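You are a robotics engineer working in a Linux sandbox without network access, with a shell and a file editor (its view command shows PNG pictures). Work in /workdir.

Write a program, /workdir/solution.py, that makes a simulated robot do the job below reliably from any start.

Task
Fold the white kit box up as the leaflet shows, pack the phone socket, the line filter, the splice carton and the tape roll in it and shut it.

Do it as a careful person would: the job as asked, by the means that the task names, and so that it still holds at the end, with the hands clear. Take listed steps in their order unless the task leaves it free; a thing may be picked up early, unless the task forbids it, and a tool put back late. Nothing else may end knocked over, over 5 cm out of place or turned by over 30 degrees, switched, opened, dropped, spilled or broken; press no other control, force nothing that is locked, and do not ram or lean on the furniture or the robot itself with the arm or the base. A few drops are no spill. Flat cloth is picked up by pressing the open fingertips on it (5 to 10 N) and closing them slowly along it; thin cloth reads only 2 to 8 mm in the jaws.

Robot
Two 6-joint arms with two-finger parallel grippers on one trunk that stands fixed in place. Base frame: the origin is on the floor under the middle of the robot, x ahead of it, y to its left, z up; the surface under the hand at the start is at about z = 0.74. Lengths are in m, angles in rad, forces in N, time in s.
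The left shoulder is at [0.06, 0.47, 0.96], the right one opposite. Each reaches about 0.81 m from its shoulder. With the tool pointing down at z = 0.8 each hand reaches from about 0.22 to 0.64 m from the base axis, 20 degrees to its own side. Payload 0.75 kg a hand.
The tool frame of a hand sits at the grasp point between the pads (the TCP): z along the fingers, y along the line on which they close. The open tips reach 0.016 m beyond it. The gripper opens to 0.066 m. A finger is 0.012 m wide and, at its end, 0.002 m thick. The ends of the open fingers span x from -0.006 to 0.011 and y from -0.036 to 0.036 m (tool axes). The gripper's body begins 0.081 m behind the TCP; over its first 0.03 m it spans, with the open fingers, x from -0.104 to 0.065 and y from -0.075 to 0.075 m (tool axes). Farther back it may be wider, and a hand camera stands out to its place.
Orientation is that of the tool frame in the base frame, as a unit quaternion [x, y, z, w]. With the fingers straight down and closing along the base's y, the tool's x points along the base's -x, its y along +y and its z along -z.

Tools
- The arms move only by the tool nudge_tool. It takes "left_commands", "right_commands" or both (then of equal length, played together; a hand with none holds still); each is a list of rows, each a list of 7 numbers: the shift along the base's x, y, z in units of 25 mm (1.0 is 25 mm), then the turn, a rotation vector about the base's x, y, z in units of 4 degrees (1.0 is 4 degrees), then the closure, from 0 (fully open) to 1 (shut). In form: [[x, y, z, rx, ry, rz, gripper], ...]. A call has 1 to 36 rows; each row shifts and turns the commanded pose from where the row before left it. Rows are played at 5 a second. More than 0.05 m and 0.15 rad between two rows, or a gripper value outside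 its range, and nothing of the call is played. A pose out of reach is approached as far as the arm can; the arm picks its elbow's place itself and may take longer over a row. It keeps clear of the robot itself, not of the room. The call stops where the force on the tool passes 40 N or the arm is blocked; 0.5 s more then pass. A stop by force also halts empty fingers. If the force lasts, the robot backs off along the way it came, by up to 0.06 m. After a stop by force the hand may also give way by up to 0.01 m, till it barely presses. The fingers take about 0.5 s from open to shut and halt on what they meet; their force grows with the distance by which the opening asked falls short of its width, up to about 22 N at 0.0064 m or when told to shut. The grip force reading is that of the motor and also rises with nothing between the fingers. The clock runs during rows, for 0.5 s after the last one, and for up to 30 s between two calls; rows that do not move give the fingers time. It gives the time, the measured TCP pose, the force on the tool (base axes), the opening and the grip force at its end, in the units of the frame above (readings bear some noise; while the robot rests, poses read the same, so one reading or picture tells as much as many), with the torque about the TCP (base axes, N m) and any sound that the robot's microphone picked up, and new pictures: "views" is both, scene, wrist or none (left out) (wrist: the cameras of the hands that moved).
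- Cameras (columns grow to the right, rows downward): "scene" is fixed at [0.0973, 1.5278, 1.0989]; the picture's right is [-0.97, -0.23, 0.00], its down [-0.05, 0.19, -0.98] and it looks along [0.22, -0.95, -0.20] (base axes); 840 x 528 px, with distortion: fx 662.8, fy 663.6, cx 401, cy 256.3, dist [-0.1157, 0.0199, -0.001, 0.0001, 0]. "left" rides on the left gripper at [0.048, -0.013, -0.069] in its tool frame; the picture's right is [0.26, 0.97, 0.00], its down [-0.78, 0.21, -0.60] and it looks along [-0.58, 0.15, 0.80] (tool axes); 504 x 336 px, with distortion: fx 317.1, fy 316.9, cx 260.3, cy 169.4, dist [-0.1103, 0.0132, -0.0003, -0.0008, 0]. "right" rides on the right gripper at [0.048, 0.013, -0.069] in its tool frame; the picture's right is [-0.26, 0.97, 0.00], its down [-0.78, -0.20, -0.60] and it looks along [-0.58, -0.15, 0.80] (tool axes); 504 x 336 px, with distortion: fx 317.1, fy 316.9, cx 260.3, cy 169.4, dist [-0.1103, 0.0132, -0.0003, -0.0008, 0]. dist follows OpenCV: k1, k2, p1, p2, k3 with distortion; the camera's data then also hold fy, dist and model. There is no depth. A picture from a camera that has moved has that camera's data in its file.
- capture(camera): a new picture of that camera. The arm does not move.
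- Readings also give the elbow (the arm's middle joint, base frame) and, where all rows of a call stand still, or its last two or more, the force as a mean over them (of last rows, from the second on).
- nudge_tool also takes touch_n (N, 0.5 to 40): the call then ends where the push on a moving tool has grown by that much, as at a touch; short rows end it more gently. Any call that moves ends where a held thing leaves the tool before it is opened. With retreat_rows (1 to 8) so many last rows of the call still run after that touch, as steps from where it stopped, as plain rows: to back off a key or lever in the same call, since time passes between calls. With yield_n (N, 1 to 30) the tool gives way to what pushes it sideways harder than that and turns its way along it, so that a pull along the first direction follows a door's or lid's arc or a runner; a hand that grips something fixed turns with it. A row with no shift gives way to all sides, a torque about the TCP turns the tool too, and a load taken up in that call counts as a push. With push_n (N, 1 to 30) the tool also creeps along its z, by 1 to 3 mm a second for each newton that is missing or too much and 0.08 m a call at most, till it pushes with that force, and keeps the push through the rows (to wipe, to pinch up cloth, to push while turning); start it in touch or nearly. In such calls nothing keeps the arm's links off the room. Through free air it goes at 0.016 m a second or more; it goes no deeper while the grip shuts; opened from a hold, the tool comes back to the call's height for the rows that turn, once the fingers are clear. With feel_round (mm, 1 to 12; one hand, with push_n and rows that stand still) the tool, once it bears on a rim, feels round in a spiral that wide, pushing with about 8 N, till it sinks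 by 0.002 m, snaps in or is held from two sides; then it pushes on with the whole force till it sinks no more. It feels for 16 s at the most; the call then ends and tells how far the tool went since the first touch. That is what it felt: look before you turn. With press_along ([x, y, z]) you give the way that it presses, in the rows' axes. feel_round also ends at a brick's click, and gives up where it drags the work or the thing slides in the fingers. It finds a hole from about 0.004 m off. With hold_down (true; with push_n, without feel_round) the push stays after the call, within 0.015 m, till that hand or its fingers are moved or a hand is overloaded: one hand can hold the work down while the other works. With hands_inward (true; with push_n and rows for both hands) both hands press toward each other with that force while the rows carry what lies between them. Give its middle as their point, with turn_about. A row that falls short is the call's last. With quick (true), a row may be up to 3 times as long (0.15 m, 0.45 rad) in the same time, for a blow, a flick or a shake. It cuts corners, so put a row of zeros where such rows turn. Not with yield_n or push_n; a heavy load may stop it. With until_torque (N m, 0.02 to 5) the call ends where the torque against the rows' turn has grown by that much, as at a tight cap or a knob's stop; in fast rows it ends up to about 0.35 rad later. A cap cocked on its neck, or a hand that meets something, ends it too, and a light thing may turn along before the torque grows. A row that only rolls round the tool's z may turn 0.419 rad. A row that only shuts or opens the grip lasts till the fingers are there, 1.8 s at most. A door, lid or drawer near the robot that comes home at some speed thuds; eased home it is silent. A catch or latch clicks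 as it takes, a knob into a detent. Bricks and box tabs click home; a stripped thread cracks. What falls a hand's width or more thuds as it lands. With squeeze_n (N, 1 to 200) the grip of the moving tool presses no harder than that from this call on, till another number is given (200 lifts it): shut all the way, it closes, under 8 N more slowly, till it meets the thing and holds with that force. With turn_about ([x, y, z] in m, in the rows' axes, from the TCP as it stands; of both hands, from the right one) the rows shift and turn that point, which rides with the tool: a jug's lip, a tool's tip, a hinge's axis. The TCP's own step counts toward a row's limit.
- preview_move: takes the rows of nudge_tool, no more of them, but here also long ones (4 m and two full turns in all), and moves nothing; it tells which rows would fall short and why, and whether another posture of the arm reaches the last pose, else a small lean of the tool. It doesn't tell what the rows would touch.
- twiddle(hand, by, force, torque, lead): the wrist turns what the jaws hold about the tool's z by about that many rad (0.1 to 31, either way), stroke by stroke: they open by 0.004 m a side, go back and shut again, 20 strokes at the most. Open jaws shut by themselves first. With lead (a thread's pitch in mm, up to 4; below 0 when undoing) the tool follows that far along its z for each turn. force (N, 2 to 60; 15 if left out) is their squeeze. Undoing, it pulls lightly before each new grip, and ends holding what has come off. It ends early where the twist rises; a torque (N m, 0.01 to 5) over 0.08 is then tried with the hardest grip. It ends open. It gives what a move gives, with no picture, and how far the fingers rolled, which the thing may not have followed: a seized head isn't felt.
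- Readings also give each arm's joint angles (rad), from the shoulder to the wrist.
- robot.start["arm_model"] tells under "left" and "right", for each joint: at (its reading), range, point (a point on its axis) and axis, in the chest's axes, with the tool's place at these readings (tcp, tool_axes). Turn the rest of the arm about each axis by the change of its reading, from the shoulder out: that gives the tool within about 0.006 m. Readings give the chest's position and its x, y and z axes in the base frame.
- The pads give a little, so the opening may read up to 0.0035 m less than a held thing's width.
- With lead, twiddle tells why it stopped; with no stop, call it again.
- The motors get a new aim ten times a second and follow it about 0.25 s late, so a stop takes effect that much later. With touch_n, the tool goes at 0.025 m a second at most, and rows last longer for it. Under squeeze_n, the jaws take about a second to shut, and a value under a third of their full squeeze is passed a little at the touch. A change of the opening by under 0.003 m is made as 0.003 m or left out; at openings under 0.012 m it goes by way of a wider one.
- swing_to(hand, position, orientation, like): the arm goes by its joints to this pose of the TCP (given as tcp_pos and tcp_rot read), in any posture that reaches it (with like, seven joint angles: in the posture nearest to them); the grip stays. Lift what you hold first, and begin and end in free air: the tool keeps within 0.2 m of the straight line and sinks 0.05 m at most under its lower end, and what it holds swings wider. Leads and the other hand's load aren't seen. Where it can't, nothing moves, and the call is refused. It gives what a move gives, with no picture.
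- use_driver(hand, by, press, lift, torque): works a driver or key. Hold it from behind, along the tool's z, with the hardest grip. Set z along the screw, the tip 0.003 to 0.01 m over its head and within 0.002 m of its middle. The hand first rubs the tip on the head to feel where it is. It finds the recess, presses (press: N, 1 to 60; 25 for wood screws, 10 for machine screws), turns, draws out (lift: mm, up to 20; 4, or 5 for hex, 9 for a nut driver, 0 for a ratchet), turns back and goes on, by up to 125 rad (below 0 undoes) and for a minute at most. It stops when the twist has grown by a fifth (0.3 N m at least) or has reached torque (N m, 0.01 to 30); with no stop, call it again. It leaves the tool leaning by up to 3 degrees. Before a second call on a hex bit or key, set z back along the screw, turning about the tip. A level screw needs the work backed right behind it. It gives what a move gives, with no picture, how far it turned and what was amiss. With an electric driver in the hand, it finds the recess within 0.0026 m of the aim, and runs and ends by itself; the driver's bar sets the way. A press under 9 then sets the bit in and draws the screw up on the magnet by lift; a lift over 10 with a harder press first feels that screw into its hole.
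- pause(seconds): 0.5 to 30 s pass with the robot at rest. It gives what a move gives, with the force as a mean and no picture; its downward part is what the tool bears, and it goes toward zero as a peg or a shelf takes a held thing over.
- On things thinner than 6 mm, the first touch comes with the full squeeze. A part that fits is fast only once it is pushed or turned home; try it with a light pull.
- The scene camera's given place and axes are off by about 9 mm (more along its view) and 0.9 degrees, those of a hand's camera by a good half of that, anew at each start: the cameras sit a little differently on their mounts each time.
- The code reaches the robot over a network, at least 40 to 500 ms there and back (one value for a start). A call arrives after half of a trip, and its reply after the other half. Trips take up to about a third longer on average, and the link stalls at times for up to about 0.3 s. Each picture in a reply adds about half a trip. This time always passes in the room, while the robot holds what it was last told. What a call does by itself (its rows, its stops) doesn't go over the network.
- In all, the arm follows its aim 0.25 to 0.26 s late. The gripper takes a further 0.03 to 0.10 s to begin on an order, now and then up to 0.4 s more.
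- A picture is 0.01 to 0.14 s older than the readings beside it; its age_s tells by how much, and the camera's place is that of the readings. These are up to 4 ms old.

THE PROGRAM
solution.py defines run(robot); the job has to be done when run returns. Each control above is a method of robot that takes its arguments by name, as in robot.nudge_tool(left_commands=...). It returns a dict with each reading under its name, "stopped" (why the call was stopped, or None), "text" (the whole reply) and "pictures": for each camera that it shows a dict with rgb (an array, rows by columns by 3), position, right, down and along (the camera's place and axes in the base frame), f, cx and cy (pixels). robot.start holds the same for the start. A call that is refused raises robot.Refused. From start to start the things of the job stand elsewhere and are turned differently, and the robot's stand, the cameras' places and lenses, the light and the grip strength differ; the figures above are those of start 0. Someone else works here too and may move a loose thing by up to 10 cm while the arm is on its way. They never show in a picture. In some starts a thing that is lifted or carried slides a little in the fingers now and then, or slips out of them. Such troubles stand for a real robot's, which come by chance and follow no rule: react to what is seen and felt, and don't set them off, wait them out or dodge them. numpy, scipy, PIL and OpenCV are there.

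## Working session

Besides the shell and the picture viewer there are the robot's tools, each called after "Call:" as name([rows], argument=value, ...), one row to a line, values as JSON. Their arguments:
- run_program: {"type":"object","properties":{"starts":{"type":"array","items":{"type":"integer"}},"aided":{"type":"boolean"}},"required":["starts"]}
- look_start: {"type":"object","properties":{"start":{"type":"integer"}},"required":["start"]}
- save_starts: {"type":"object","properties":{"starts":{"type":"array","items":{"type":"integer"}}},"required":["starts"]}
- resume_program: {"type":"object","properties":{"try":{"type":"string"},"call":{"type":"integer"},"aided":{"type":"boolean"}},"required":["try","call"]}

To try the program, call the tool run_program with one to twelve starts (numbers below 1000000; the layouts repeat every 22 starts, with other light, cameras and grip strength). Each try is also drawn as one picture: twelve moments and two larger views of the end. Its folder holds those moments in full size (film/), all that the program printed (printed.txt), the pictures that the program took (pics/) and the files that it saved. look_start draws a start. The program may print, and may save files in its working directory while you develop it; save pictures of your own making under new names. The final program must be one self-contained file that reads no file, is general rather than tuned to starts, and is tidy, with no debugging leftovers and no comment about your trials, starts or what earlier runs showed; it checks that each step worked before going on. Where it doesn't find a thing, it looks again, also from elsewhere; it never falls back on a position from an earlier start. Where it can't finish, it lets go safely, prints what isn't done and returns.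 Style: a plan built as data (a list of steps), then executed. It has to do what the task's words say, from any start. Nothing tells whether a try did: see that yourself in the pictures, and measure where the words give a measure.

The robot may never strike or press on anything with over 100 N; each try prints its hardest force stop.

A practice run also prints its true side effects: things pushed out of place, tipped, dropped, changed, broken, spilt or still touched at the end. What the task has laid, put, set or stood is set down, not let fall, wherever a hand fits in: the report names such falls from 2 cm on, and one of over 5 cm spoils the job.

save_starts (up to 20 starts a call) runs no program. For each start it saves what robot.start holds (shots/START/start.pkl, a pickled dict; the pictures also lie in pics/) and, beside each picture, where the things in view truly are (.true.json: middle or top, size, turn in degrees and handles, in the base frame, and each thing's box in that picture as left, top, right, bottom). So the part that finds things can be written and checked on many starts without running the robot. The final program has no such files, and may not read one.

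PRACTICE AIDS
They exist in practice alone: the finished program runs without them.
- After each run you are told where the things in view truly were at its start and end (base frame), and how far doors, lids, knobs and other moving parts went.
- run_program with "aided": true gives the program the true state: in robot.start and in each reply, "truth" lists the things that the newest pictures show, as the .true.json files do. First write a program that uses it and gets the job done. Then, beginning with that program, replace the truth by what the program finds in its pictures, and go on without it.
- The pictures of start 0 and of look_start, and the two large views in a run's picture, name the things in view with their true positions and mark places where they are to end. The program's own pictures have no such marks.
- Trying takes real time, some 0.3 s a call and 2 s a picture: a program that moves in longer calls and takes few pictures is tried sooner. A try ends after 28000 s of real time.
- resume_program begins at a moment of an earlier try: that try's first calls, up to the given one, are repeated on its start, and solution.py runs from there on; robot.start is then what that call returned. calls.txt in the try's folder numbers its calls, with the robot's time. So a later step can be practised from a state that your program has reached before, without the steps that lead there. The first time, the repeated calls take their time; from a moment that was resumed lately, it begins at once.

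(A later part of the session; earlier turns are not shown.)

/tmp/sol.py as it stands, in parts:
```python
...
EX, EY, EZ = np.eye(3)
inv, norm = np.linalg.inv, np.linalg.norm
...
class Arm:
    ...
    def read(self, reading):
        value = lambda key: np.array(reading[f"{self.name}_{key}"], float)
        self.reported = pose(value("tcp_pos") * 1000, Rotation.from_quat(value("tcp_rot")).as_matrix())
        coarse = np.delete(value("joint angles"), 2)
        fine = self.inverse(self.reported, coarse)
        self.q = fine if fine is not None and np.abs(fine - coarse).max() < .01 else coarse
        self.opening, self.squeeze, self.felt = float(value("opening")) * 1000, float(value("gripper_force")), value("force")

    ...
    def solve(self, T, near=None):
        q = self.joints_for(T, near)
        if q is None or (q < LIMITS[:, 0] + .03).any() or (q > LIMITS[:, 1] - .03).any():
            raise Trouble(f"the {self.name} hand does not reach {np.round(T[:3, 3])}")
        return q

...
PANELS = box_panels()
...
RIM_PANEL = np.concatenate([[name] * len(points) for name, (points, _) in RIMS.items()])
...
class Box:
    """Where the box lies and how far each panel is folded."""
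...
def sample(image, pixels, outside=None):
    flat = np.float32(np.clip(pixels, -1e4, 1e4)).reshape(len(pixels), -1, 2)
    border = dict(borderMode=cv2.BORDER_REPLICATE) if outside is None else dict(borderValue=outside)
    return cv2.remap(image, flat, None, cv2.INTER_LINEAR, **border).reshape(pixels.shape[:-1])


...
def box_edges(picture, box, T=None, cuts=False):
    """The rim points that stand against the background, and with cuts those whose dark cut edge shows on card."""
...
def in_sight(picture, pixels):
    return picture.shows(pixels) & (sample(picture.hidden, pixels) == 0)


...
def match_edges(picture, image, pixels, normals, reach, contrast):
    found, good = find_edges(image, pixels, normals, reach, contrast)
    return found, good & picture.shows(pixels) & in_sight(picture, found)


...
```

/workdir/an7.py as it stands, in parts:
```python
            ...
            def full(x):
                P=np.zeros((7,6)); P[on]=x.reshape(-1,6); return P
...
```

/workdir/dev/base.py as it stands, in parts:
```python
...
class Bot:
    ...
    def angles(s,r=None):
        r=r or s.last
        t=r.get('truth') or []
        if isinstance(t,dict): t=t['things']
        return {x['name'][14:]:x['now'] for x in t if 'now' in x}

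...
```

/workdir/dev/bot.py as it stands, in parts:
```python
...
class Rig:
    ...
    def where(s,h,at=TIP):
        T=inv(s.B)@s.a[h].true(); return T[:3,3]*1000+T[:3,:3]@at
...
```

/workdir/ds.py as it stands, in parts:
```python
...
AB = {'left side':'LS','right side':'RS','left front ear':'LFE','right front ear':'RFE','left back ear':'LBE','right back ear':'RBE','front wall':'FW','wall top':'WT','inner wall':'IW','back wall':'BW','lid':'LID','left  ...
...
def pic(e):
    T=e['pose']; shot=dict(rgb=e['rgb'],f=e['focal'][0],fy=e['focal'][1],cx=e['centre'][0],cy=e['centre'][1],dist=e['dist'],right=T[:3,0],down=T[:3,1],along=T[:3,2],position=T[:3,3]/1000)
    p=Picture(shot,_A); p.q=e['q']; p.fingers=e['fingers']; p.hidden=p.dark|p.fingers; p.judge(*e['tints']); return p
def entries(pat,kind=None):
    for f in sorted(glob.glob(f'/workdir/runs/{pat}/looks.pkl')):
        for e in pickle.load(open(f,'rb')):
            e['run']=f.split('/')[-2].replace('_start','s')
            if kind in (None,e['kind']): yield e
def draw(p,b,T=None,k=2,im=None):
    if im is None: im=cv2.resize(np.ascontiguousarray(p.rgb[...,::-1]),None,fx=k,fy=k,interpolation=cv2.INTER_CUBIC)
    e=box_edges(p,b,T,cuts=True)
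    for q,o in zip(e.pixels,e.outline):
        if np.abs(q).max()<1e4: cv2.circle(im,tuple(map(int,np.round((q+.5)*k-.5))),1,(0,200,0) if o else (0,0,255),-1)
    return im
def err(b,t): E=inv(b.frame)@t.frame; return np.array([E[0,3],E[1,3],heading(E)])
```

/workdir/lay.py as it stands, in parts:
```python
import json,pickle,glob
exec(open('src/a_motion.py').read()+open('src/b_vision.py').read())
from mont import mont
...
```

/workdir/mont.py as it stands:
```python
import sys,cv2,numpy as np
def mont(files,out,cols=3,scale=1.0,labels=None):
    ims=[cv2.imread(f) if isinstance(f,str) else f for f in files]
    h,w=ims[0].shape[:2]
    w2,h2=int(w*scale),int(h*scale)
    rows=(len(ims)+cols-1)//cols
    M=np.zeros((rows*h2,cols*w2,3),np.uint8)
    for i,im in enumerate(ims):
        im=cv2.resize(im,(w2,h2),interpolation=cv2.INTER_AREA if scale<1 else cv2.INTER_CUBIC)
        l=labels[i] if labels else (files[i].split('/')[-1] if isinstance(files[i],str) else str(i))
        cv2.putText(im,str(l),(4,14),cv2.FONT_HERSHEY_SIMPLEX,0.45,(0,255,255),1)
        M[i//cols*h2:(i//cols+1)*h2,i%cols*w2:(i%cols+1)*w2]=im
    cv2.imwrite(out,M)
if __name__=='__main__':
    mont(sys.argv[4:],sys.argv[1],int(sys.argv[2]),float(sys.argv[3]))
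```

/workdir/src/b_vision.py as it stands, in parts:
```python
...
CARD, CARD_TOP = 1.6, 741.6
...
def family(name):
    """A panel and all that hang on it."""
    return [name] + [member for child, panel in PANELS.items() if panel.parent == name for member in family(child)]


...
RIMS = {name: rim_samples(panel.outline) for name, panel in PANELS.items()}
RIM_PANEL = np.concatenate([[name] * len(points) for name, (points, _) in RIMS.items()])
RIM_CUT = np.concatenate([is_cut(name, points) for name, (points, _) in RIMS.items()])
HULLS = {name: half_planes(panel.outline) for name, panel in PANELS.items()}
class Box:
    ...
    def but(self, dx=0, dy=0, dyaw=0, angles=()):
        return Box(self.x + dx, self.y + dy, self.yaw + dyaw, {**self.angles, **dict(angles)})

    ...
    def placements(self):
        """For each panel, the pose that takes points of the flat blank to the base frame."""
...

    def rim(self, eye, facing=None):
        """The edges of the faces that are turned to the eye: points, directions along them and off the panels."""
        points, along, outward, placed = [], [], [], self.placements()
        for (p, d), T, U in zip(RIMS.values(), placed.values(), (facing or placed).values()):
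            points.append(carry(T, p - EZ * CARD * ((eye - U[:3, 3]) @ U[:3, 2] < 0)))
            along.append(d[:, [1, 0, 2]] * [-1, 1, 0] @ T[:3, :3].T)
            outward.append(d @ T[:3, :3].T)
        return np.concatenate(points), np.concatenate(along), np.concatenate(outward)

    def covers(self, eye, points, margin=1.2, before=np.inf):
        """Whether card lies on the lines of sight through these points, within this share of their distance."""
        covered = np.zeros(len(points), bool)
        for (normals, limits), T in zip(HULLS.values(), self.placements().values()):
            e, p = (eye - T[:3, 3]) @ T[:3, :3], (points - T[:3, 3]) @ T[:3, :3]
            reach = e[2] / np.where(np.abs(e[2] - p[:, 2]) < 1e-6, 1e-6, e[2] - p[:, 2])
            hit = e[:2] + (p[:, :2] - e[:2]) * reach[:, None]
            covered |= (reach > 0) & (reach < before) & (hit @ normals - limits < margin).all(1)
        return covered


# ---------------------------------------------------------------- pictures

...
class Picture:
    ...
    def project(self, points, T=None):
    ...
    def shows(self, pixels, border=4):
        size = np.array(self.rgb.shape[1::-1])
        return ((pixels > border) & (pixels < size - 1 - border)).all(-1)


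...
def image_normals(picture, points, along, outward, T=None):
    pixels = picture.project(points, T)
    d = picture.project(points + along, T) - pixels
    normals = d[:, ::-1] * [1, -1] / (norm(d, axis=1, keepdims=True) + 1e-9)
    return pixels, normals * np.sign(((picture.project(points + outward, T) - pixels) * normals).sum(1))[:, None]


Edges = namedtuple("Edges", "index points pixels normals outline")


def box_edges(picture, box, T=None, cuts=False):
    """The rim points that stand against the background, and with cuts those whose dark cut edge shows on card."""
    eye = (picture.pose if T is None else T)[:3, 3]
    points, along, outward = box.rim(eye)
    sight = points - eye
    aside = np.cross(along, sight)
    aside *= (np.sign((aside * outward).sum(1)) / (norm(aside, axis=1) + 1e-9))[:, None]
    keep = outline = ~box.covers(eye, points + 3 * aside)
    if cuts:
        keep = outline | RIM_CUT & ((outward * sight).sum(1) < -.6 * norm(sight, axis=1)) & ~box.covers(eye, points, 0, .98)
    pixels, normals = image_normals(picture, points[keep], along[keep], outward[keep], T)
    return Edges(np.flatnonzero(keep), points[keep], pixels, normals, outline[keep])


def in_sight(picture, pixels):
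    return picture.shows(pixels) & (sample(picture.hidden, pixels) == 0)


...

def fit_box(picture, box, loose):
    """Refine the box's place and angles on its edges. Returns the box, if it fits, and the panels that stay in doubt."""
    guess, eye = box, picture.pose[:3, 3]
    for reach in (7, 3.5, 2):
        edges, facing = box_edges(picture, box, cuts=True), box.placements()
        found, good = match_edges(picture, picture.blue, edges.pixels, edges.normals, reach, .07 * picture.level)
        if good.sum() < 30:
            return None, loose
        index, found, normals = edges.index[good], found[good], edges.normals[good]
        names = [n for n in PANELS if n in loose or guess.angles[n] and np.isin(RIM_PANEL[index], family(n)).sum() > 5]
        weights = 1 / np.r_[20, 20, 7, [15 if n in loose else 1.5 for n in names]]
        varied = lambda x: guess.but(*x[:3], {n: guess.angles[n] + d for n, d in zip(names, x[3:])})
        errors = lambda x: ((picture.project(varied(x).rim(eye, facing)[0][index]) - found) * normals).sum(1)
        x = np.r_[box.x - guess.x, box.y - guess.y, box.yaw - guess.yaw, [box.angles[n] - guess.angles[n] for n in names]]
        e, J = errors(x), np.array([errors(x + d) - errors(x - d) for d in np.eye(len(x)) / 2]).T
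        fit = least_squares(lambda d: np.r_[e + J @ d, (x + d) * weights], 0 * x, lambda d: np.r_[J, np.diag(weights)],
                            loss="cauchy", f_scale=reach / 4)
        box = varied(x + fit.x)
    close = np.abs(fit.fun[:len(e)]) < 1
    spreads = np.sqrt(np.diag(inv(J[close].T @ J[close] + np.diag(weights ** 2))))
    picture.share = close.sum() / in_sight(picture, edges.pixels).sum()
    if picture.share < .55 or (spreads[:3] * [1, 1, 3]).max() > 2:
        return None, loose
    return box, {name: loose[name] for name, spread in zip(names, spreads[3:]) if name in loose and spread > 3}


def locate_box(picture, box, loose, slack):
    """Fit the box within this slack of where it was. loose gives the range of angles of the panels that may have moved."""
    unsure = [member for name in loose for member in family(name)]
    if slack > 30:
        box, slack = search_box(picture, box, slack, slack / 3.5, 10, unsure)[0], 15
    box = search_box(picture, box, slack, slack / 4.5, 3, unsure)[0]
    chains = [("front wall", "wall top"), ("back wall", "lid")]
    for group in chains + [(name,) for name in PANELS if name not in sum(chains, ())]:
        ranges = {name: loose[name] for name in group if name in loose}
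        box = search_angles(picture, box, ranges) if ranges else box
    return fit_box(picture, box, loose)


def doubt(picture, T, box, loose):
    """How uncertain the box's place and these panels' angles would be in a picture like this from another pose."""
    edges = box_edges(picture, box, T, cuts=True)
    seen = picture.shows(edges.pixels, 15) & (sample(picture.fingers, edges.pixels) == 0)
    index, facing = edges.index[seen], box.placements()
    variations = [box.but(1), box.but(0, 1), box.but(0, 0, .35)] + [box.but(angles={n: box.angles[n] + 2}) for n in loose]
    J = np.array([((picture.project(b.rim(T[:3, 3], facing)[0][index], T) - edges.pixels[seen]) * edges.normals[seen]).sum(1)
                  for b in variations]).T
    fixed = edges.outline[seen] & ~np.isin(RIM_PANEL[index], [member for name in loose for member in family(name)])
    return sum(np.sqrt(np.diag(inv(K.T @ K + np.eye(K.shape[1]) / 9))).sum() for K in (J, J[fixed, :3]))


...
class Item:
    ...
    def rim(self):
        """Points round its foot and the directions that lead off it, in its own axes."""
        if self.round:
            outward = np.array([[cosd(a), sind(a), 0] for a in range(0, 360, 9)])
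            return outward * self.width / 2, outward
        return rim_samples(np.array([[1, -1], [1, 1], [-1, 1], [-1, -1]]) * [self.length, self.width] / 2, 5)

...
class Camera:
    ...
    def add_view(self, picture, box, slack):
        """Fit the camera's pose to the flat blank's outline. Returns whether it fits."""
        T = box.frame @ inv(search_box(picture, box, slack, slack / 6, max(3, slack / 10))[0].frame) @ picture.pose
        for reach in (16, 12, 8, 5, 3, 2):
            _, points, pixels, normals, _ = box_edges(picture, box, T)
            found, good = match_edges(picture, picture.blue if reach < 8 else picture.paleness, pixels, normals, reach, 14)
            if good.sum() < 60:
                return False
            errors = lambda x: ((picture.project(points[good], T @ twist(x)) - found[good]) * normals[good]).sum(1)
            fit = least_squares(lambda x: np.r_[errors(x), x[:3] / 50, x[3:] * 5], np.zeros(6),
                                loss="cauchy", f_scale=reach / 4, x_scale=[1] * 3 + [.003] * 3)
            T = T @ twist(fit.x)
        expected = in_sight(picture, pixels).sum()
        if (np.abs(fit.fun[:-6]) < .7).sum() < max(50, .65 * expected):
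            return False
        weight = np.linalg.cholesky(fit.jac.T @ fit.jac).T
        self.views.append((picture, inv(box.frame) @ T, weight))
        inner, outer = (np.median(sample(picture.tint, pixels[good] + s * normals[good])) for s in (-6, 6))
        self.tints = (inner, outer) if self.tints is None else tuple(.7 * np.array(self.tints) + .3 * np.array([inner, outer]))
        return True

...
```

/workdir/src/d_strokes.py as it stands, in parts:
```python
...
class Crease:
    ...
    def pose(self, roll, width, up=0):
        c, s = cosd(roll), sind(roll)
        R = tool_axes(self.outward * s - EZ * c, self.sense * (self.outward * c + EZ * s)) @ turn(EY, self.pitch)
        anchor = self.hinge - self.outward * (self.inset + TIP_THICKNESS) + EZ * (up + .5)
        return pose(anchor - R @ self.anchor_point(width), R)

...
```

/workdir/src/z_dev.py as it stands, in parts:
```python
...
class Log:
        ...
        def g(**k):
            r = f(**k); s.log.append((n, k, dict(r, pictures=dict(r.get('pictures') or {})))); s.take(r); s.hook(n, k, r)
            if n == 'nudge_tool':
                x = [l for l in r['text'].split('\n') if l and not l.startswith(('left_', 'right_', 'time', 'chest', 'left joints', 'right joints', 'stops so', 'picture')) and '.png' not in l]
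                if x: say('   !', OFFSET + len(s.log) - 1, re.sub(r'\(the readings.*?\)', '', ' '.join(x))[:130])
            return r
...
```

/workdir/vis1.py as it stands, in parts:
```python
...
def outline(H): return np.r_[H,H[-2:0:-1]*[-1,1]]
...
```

View /workdir/v/a.png

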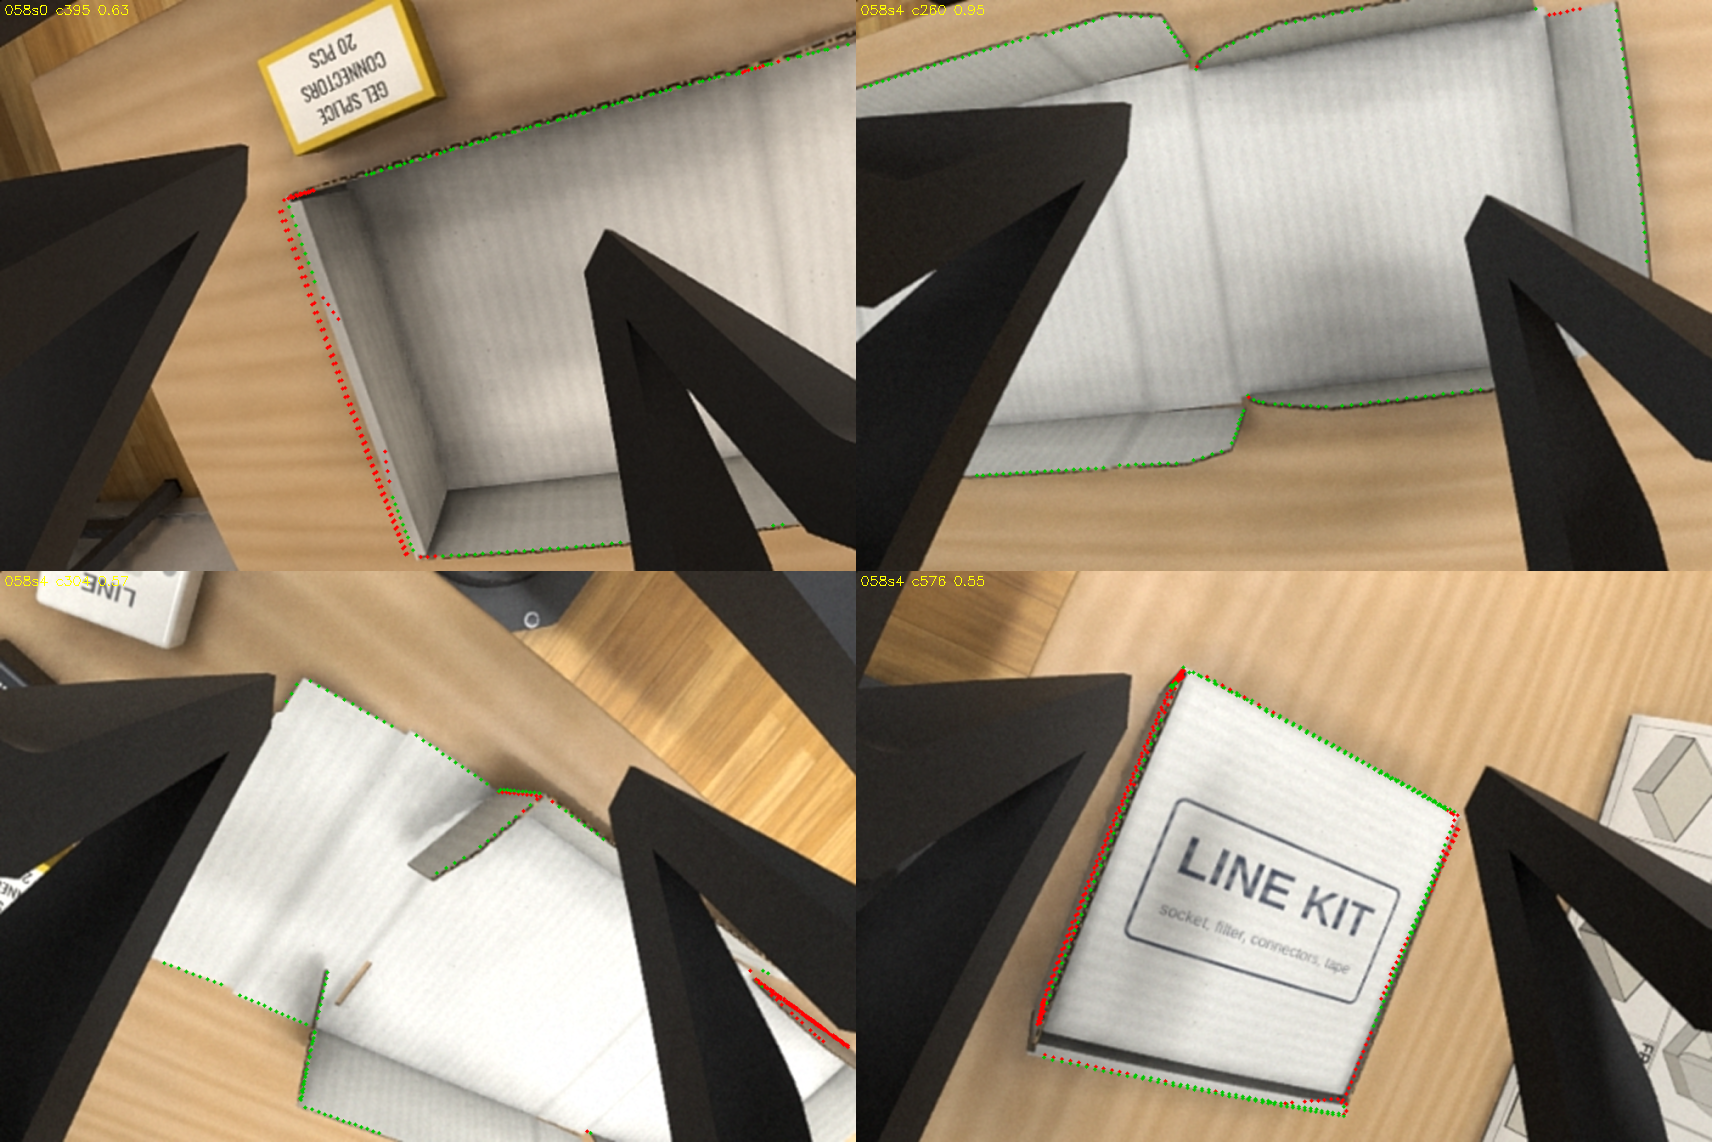

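```bash
cd /workdir && cat > an42.py <<'E'
exec(open('/workdir/ds.py').read())
for e in entries('058_start0','look'):
    if e['call']==395:
        p=pic(e); t=Box(**e['true']); print({AB[k]:round(v) for k,v in t.angles.items() if k in AB})
        ed=box_edges(p,t,cuts=True); f,g=match_edges(p,p.blue,ed.pixels,ed.normals,7,.07*p.level); d=((f-ed.pixels)*ed.normals).sum(1); s=in_sight(p,ed.pixels)
        for n in PANELS:
            m=(RIM_PANEL[ed.index]==n)&s
            if m.any(): print(n,m.sum(),g[m].sum(),ed.outline[m].sum(),np.round(d[m&g][::4],1))
        m=np.flatnonzero((RIM_PANEL[ed.index]=='wall top')&s)[10]; st=np.arange(-10,8); px=ed.pixels[m]+st[:,None]*ed.normals[m]
        for im in (p.blue,p.paleness,p.card*100): print(np.round(sample(im,px[None])[0]).astype(int))
        print(p.level)
E
python3 an42.py
```

```text
{'FW': 90, 'WT': 88, 'IW': 92, 'BW': 0, 'LID': 0, 'FL': 67, 'RS': 89, 'RFE': 90, 'RBE': -3, 'RW': 93, 'LS': 89, 'LFE': 90, 'LBE': -7, 'LW': 92}
floor 43 43 43 [ 0.8 -0.7 -0.5  0.5 -0.6 -0.7  0.1 -0.8 -1.5  0.1 -1.2]
front wall 49 49 49 [-4.7 -4.1  2.1  2.3  1.9  1.9  1.8  1.5  1.4  1.5  1.4  1.4  1.3]
wall top 44 44 44 [-0.   0.   0.  -0.  -0.   0.1  0.3  0.3  0.3  0.5  0.5]
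back wall 6 6 6 [-0.2  0.8]
right side 26 25 26 [-6.5 -0.8 -0.6 -0.4 -0.2 -0.3 -0.3]
right front ear 13 10 0 [6.1 4.9 5.2]
left side 40 40 40 [ 0.5 -0.9 -0.9 -0.7 -0.6 -0.2  0.1  0.  -0.1 -0.4]
left front ear 17 10 4 [ 7.2  6.4 -5.4]
left back ear 14 11 10 [-0.4 -2.  -6. ]
[115 113 114 124 139 145 145 144 142 134 117 103  96  94  94  95  97  98]
[36 36 36 41 47 50 50 50 46 36 20  5 -3 -6 -7 -7 -6 -6]
[100 100 100 100 100 100 100 100 100  77  27   3   0   0   0   0   0   0]
194.85191
```

```bash
cd /workdir && python3 - <<'E'
s=open('src/b_vision.py').read()
a=s.index("    def covers(self, eye"); b=s.index("# ---------------------------------------------------------------- pictures")
s=s[:a]+'''    def covers(self, eye, points, margin=0, before=np.inf):
        """Whether card lies on the lines of sight through these points, within this share of their distance."""
        covered = np.zeros(np.shape(points)[:-1], bool)
        for (normals, limits), T in zip(HULLS.values(), self.placements().values()):
            e, p = (eye - T[:3, 3]) @ T[:3, :3], (points - T[:3, 3]) @ T[:3, :3]
            drop = e[2] - p[..., 2]
            reach = (e[2] + CARD * (e[2] < 0)) / np.where(np.abs(drop) < 1e-6, 1e-6, drop)
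            hit = e[:2] + (p[..., :2] - e[:2]) * reach[..., None]
            covered |= (reach > 0) & (reach < before) & (hit @ normals - limits < margin).all(-1)
        return covered


'''+s[b:]
a=s.index("def box_edges("); b=s.index("def in_sight")
s=s[:a]+'''def box_edges(picture, box, T=None, cuts=False):
    """The rim points that stand against the background, and with cuts those whose dark cut edge shows on card."""
    eye = (picture.pose if T is None else T)[:3, 3]
    points, along, outward = box.rim(eye)
    sight = (points - eye) / norm(points - eye, axis=1, keepdims=True)
    aside = np.cross(along, sight)
    broadside = norm(aside, axis=1) > .45
    aside *= (np.sign((aside * outward).sum(1)) / (norm(aside, axis=1) + 1e-9))[:, None]
    inside, *outside = box.covers(eye, points + np.array([-2.5, 1, 3.2])[:, None, None] * aside, .2)
    outline = inside & ~np.any(outside, 0)
    keep = outline | cuts & RIM_CUT & ((outward * sight).sum(1) < -.6) & inside
    keep[keep] = broadside[keep] & (outline[keep] | ~box.covers(eye, points[keep], .5, .996))
    pixels, normals = image_normals(picture, points[keep], along[keep], outward[keep], T)
    return Edges(np.flatnonzero(keep), points[keep], pixels, normals, outline[keep])


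'''+s[b:]
a=s.index("def fit_box("); b=s.index("def locate_box")
s=s[:a]+'''def fit_box(picture, box, loose):
    """Refine the box's place and angles on its edges. Returns the box, if it fits, and the panels that stay in doubt."""
    guess, eye = box, picture.pose[:3, 3]
    for reach in (7, 3.5, 2):
        edges, facing = box_edges(picture, box, cuts=True), box.placements()
        found, good = match_box(picture, edges, reach)
        if good.sum() < 30:
            return None, loose
        index, found, normals = edges.index[good], found[good], edges.normals[good]
        names = [n for n in PANELS if n in loose or guess.angles[n] and np.isin(RIM_PANEL[index], family(n)).sum() > 5]
        prior = np.diag(np.r_[20, 20, 7, [15 if n in loose else PRIOR for n in names]] ** -2.)
        varied = lambda x: guess.but(*x[:3], {n: guess.angles[n] + d for n, d in zip(names, x[3:])})
        errors = lambda x: ((picture.project(varied(x).rim(eye, facing)[0][index]) - found) * normals).sum(1)
        x = np.r_[box.x - guess.x, box.y - guess.y, box.yaw - guess.yaw, [box.angles[n] - guess.angles[n] for n in names]]
        e, J = errors(x), np.array([errors(x + d) - errors(x - d) for d in np.eye(len(x)) / 2]).T
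        for scale in np.geomspace(reach / 2, reach / 4, 8):
            weighted = J.T / (1 + (e / scale) ** 2) ** 2 * WEIGHT
            step = -np.linalg.solve(weighted @ J + prior, weighted @ e + prior @ x)
            x, e = x + step, e + J @ step
        box = varied(x)
    spreads = np.sqrt(np.diag(inv(weighted @ J + prior)))
    picture.share = (np.abs(e) < 1.2).sum() / in_sight(picture, edges.pixels).sum(); picture.spreads = spreads
    if picture.share < .55 or (spreads[:3] * [1, 1, 3]).max() > 2:
        return None, loose
    return box, {name: loose[name] for name, spread in zip(names, spreads[3:]) if name in loose and spread > 3}


PRIOR, WEIGHT = 1.5, .3


def match_box(picture, edges, reach):
    """Where the picture has these edges: an outline parts card from bench, a cut edge is a dark line."""
    steps = np.arange(-reach - 4, reach + 4.1, .5)
    pixels = edges.pixels[:, None] + edges.normals[:, None] * steps[:, None]
    blue, pale, card = (sample(image, pixels) for image in (picture.blue, picture.paleness, picture.card))
    at = lambda values, offset: values[:, 7 + offset:len(steps) - 7 + offset]
    outline = (at(pale, -2) - at(pale, 2)) * 2 * np.clip(2 * (at(card, -4) - at(card, 7)), 0, 1)
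    line = np.minimum(at(blue, -2) - at(blue, 2), 1.5 * (at(blue, 7) - at(blue, 2)))
    fall = np.where(edges.outline[:, None], outline, line)
    i, each = np.clip(fall.argmax(1), 1, fall.shape[1] - 2), np.arange(len(fall))
    a, b, c = fall[each, i - 1], fall[each, i], fall[each, i + 1]
    found = edges.pixels + edges.normals * (steps[i + 7] + .5 * np.clip(.5 * (a - c) / (a - 2 * b + c - 1e-6), -1, 1))[:, None]
    return found, (b > .07 * picture.level) & (b >= a) & (b >= c) & picture.shows(edges.pixels) & in_sight(picture, found)


'''+s[b:]
open('src/b_vision.py','w').write(s)
E
cat > an41.py <<'E'
exec(open('/workdir/ds.py').read())
res=[]
for e in entries('058*','look'):
    if not e['true']: continue
    p=pic(e); t=Box(**e['true']); p.share=0; b,u=fit_box(p,t,e['loose']); res.append((e,p,b,t))
E=np.array([err(b,t) for e,p,b,t in res if b]); print(len(res),len(E),'rms',np.sqrt((E**2).mean(0)).round(2),'share',np.percentile([p.share for e,p,b,t in res],[5,15,50]).round(2))
bad=[r for r in res if r[1].share<.8 or r[2] is None or np.abs(err(r[2],r[3])).max()>2.5]
print(*[f"{e['run'][3:]}c{e['call']}:{p.share:.2f}{np.round(err(b,t)[:2],1).tolist() if b else None}" for e,p,b,t in bad])
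ims=[];lab=[]
for e,p,b,t in sorted(bad,key=lambda r:r[1].share)[int(sys.argv[1]):][:6]:
    b=b or t; im=cv2.resize(np.ascontiguousarray(p.rgb[...,::-1]),None,fx=2,fy=2,interpolation=cv2.INTER_CUBIC)
    ed=box_edges(p,b,cuts=True); f,g=match_box(p,ed,2); ok=g&(norm(f-ed.pixels,axis=1)<1.2)
    for q,o,s,ol in zip(ed.pixels,ok,in_sight(p,ed.pixels),ed.outline):
        if s: cv2.circle(im,tuple(map(int,np.round((q+.5)*2-.5))),2,(0,200,0) if o else (0,0,255) if ol else (255,0,255),-1)
    ims.append(im); lab.append(f"{e['run']} c{e['call']} {p.share:.2f}")
mont(ims,'v/a.png',3,.62,lab)
E
python3 an41.py 0
```

```text
158 151 rms [1.  1.  0.2] share [0.65 0.8  0.96]
s0c51:0.74[0.2, -0.6] s0c232:0.74[-0.2, -0.4] s0c241:0.70[0.0, -0.3] s0c294:0.70[-0.4, 6.3] s0c311:0.72[0.2, -0.4] s0c319:0.73[-0.6, 0.4] s0c413:0.67[-0.4, -0.3] s0c414:0.75[-0.4, 0.4] s0c415:0.51None s0c417:0.70[-0.5, 0.7] s0c418:0.83[-4.1, 0.1] s0c432:0.54None s0c447:0.79[-4.4, 0.3] s14c244:0.52None s14c254:0.49None s14c279:0.72[0.1, 6.0] s3c71:0.95[2.9, -0.8] s3c83:0.94[2.8, -0.8] s3c87:0.84[2.4, 3.2] s4c232:0.68[-0.2, 0.9] s4c259:0.65[-0.1, 0.3] s4c304:0.39None s4c383:0.64None s4c385:0.74[0.3, 0.8] s4c428:0.80[-3.3, 0.6] s4c429:0.41None s4c430:0.68[4.3, 0.9] s4c576:0.57[0.0, 0.9]
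```

View /workdir/v/a.png

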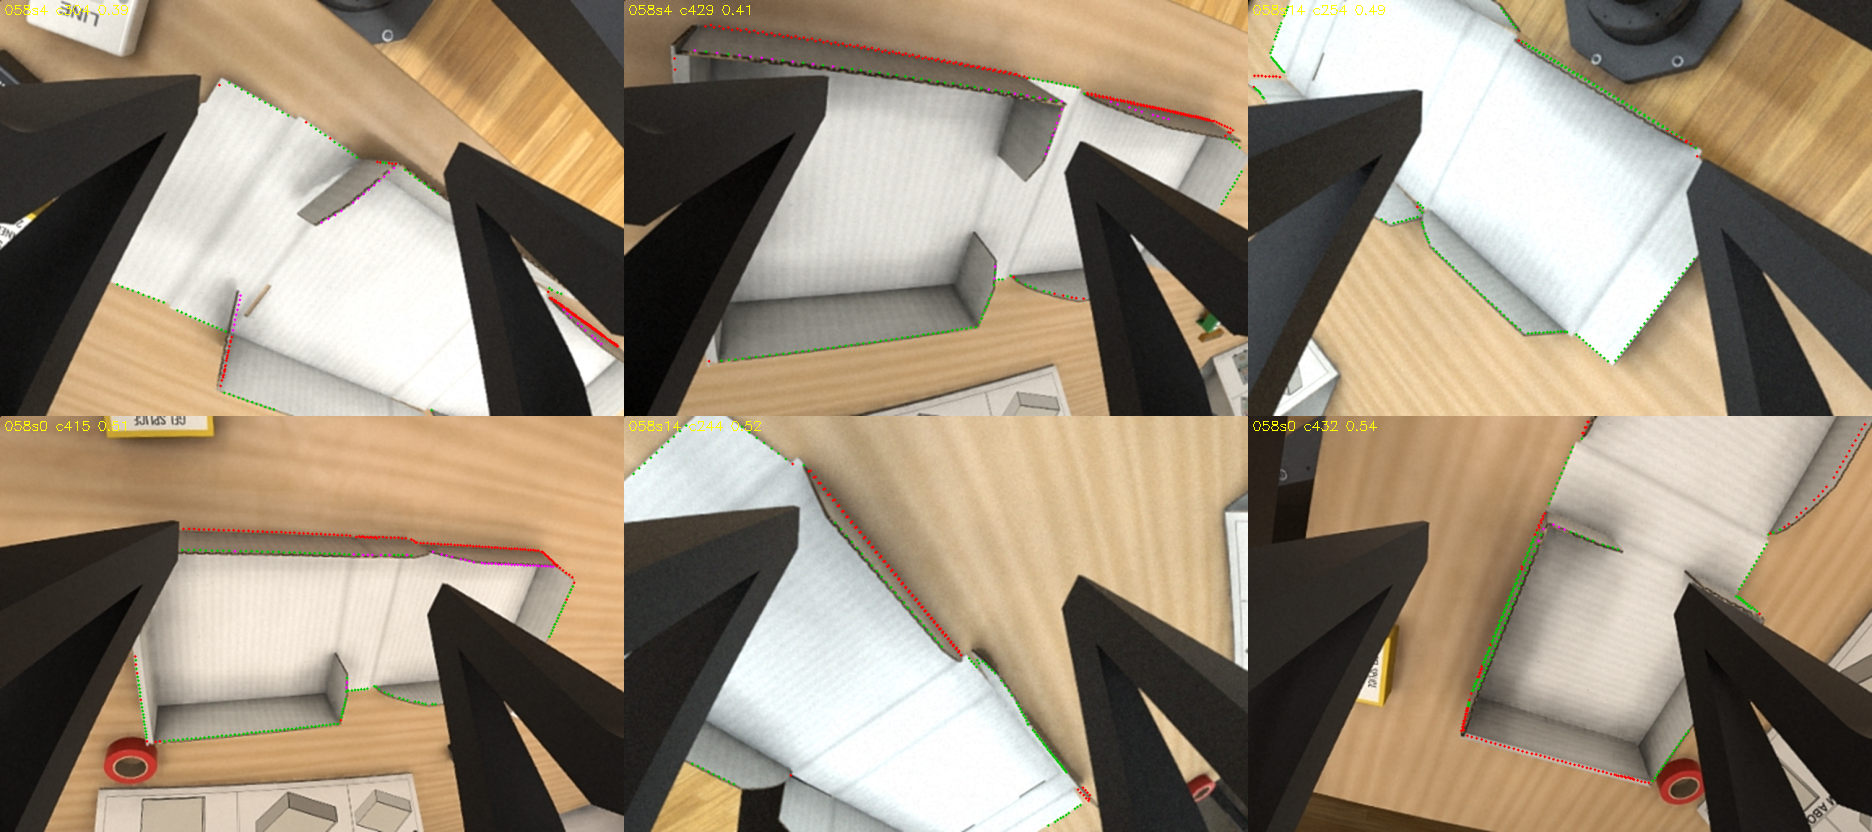

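```bash
cd /workdir && python3 - <<'E'
s=open('src/b_vision.py').read()
a=s.index("    def rim(self, eye"); b=s.index("# ---------------------------------------------------------------- pictures")
s=s[:a]+'''    def rim(self, depths=0):
        """The panels' edges, at these depths under their inner faces: points, directions along them and off the panels."""
        T = np.array(list(self.placements().values()))[RIM_OWNER]
        turned = lambda vectors: (T[:, :3, :3] @ vectors[..., None])[..., 0]
        return (turned(RIM_POINTS - np.multiply.outer(depths, EZ)) + T[:, :3, 3],
                turned(np.cross(EZ, RIM_OUTWARD)), turned(RIM_OUTWARD))

    def faces(self, eye):
        """For each panel, whether the eye sees its outer face, and whether the face seen is bright."""
        T = np.array(list(self.placements().values()))
        outer = ((eye - T[:, :3, 3]) * T[:, :3, 2]).sum(1) < 0
        return outer, ~outer | (T[:, 2, 2] < -.4)

    def seen_through(self, eye, points):
        """The panel met first on each line of sight through these points (-1 for none), and at what share of their distance."""
        first, nearest = np.full(points.shape[:-1], -1), np.full(points.shape[:-1], np.inf)
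        for k, ((normals, limits), T) in enumerate(zip(HULLS.values(), self.placements().values())):
            e, p = (eye - T[:3, 3]) @ T[:3, :3], (points - T[:3, 3]) @ T[:3, :3]
            drop = e[2] - p[..., 2]
            reach = (e[2] + CARD * (e[2] < 0)) / np.where(np.abs(drop) < 1e-6, 1e-6, drop)
            hit = e[:2] + (p[..., :2] - e[:2]) * reach[..., None]
            met = (reach > 0) & (reach < nearest) & (hit @ normals - limits < .2).all(-1)
            first[met], nearest[met] = k, reach[met]
        return first, nearest


'''+s[b:]
s=s.replace('''RIM_PANEL = np.concatenate([[name] * len(points) for name, (points, _) in RIMS.items()])
''','''RIM_POINTS, RIM_OUTWARD = map(np.concatenate, zip(*RIMS.values()))
RIM_OWNER = np.concatenate([[k] * len(points) for k, (points, _) in enumerate(RIMS.values())]).astype(int)
RIM_PANEL = np.array(list(PANELS))[RIM_OWNER]
''')
a=s.index("Edges = namedtuple"); b=s.index("def in_sight")
s=s[:a]+'''Edges = namedtuple("Edges", "index depths points pixels normals outline")


def box_edges(picture, box, T=None, cuts=False):
    """The rim points where bright card ends against the bench, and with cuts also those where it ends at a dark cut edge.

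    The outer faces of standing panels take on the bench's colour and do not count as bright.
    """
    eye = (picture.pose if T is None else T)[:3, 3]
    outer, bright = box.faces(eye)
    depths = CARD * (outer & bright)[RIM_OWNER]
    points, along, outward = box.rim(depths)
    sight = (points - eye) / norm(points - eye, axis=1, keepdims=True)
    aside = np.cross(along, sight)
    width = norm(aside, axis=1) + 1e-9
    aside *= (np.sign((aside * outward).sum(1)) * np.where(bright[RIM_OWNER], 1, -1) / width)[:, None]
    panels, shares = box.seen_through(eye, points + np.array([-2.5, 0, 1, 3.2])[:, None, None] * aside)
    outline = (panels[2:] < 0).all(0)
    cut = RIM_CUT & ((outward * sight).sum(1) < -.6) & ((shares[1] > .996) | (panels[1] == RIM_OWNER))
    keep = (panels[0] >= 0) & bright[panels[0]] & (width > .45) & (outline | cut & cuts)
    pixels, normals = image_normals(picture, points[keep], along[keep], aside[keep], T)
    return Edges(np.flatnonzero(keep), depths, points[keep], pixels, normals, outline[keep])


'''+s[b:]
s=s.replace("edges, facing = box_edges(picture, box, cuts=True), box.placements()","edges = box_edges(picture, box, cuts=True)")
s=s.replace("varied(x).rim(eye, facing)[0][index]","varied(x).rim(edges.depths)[0][index]").replace("guess, eye = box, picture.pose[:3, 3]","guess = box")
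s=s.replace("index, facing = edges.index[seen], box.placements()","index = edges.index[seen]").replace("b.rim(T[:3, 3], facing)[0][index]","b.rim(edges.depths)[0][index]")
s=s.replace("_, points, pixels, normals, _ = box_edges(picture, box, T)","points, pixels, normals = box_edges(picture, box, T)[2:5]")
s=s.replace('''    blue, pale, card = (sample(image, pixels) for image in (picture.blue, picture.paleness, picture.card))
''','''    along = edges.normals[:, None, ::-1] * [2, -2]
    blue, pale, card = (sum(sample(image, pixels + k * along) for k in (-1, 0, 1)) / 3 for image in (picture.blue, picture.paleness, picture.card))
''').replace("line = np.minimum(at(blue, -2) - at(blue, 2), 1.5 * (at(blue, 7) - at(blue, 2)))","line = at(blue, -2) - at(blue, 2)")
open('src/b_vision.py','w').write(s)
E
python3 an41.py 0
```

```text
158 156 rms [0.89 0.86 0.19] share [0.86 0.92 0.98]
s0c418:0.76[-3.6, 0.1] s0c432:0.77[-0.3, 3.9] s0c447:0.80[-3.8, 0.3] s14c279:0.92None s14c399:0.81[-0.3, 3.3] s14c575:0.88[-1.6, 2.7] s3c71:0.96[2.9, -0.8] s3c83:0.96[2.9, -0.8] s3c87:0.91[2.3, 3.1] s4c383:0.98None s4c428:0.83[-2.9, 0.6]
```

View /workdir/v/a.png

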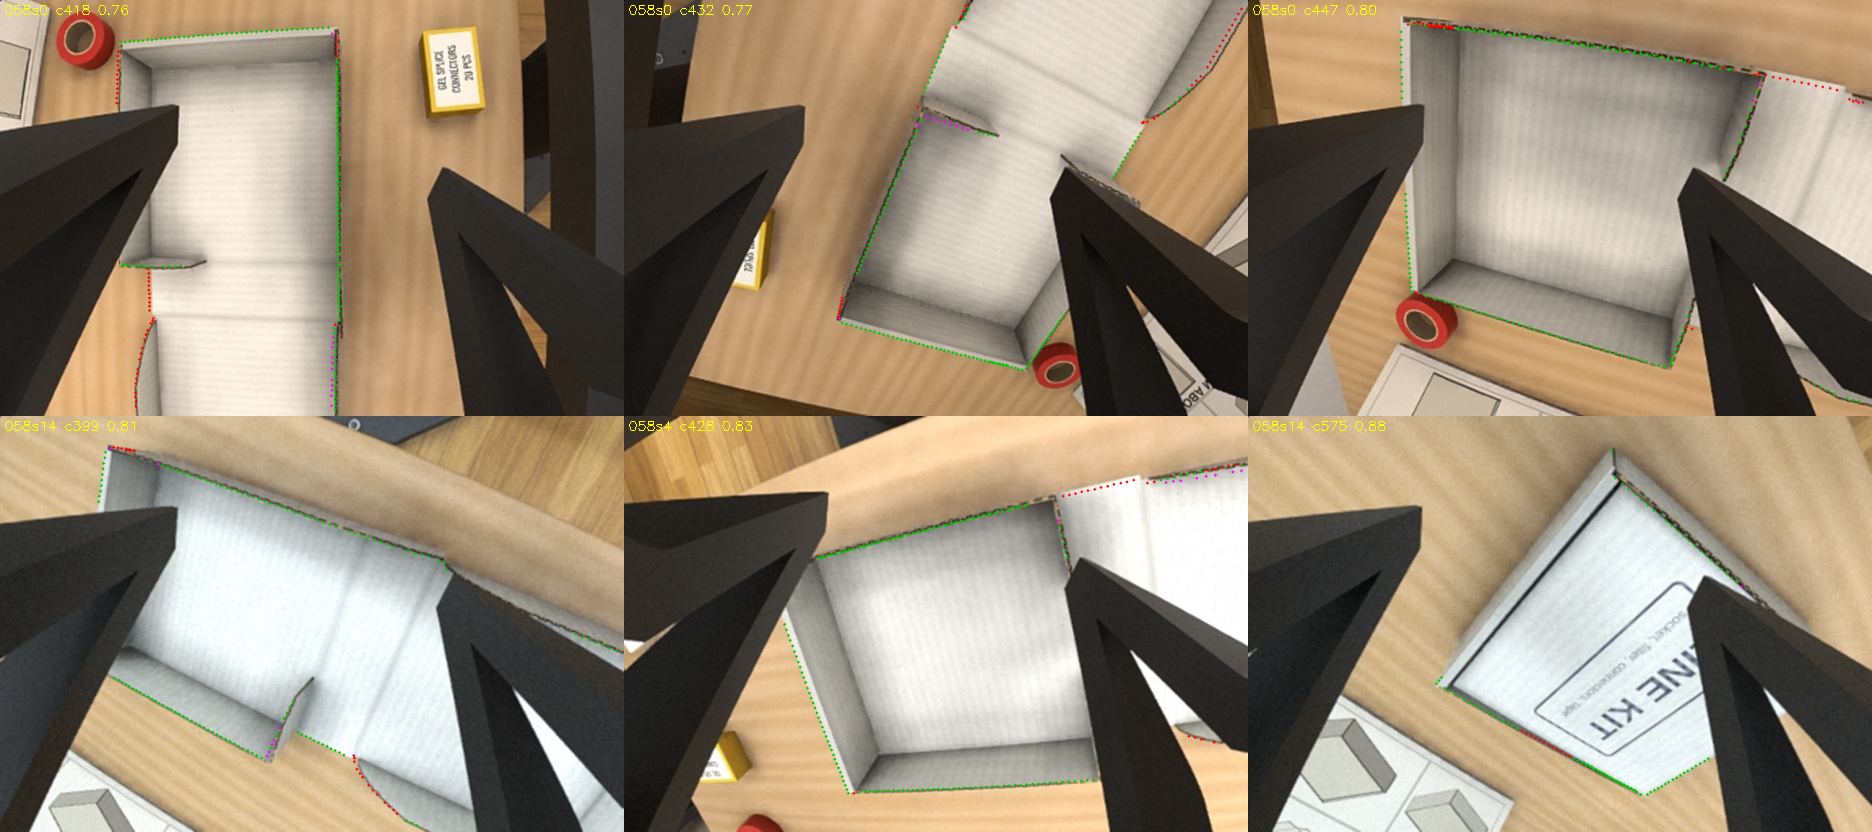

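```bash
cd /workdir && cat > an42.py <<'E'
exec(open('/workdir/ds.py').read())
ims=[]
for e in entries('058_start0','look'):
    if e['call'] in (447,418):
        p=pic(e); t=Box(**e['true']); b,_=fit_box(p,t,e['loose']); print({AB[k]:(round(v),round(b.angles[k])) for k,v in t.angles.items() if k in AB})
        ed=box_edges(p,t,cuts=True); f,g=match_box(p,ed,7); d=((f-ed.pixels)*ed.normals).sum(1); s=in_sight(p,ed.pixels)
        for n in PANELS:
            m=(RIM_PANEL[ed.index]==n)&s
            if m.any(): print(n,m.sum(),g[m].sum(),ed.outline[m].sum(),np.round(d[m&g][::5],1))
        im=draw(p,t,k=4); ims.append(im[:600,500:2000] if e['call']==447 else np.rot90(im[:1344,900:1500]).copy())
cv2.imwrite('v/a.png',np.vstack([i[:,:1344] for i in ims]))
E
python3 an42.py
```

```text
{'FW': (90, 89), 'WT': (88, 88), 'IW': (92, 92), 'BW': (0, 0), 'LID': (0, 0), 'FL': (67, 67), 'RS': (90, 90), 'RFE': (90, 90), 'RBE': (89, 89), 'RW': (94, 94), 'LS': (89, 87), 'LFE': (90, 90), 'LBE': (-1, -2), 'LW': (89, 89)}
floor 46 46 46 [-3.2 -3.7 -3.8 -3.2 -3.2 -3.4 -3.5 -3.5 -3.4 -3.5]
wall top 44 44 44 [0.2 0.  0.3 0.  0.3 0.2 0.2 0.3 0.4]
back wall 13 13 13 [0.2 0.5 0.7]
lid 22 22 22 [ 0.1 -3.  -2.9 -2.6 -1.9]
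right side 14 14 14 [0.  0.3 0.2]
right back ear 12 12 6 [-0.1  0.2 -0.2]
right lid wing 16 16 16 [-0.6  0.7  1.1  1.2]
left side 40 39 0 [-1.  -1.5 -1.3 -1.3 -1.4 -1.  -1.3 -1.1]
left back ear 12 12 3 [-4.3 -1.3 -1.1]
left lid wing 11 11 0 [-0.8 -1.1 -1.1]
{'FW': (90, 89), 'WT': (88, 88), 'IW': (91, 91), 'BW': (0, 0), 'LID': (0, 0), 'FL': (67, 67), 'RS': (90, 93), 'RFE': (90, 90), 'RBE': (89, 89), 'RW': (97, 97), 'LS': (91, 89), 'LFE': (90, 90), 'LBE': (92, 93), 'LW': (86, 86)}
floor 46 45 46 [-0.4 -6.9 -6.6 -6.5 -6.4 -5.9 -5.6 -5.3 -5.6]
front wall 12 12 12 [-6.9 -6.7 -5.8]
wall top 30 30 30 [0.6 0.5 0.5 0.6 0.4 0.5]
back wall 14 14 14 [ 0.6 -1.6 -1.3]
lid 3 3 3 [-3.2]
right side 47 47 47 [ 0.9  0.8  0.  -0.   0.1  0.1  0.1  0.2  0.4 -1.1]
right back ear 10 9 8 [-0.5 -0.7]
right lid wing 3 3 3 [4.4]
left side 36 35 0 [ 3.9 -1.5 -2.2 -2.1 -1.6 -2.2 -1.4]
left front ear 7 7 7 [-6.9 -5.7]
left back ear 12 10 0 [-0.2 -0.6]
left lid wing 2 2 2 [-2.6]
```

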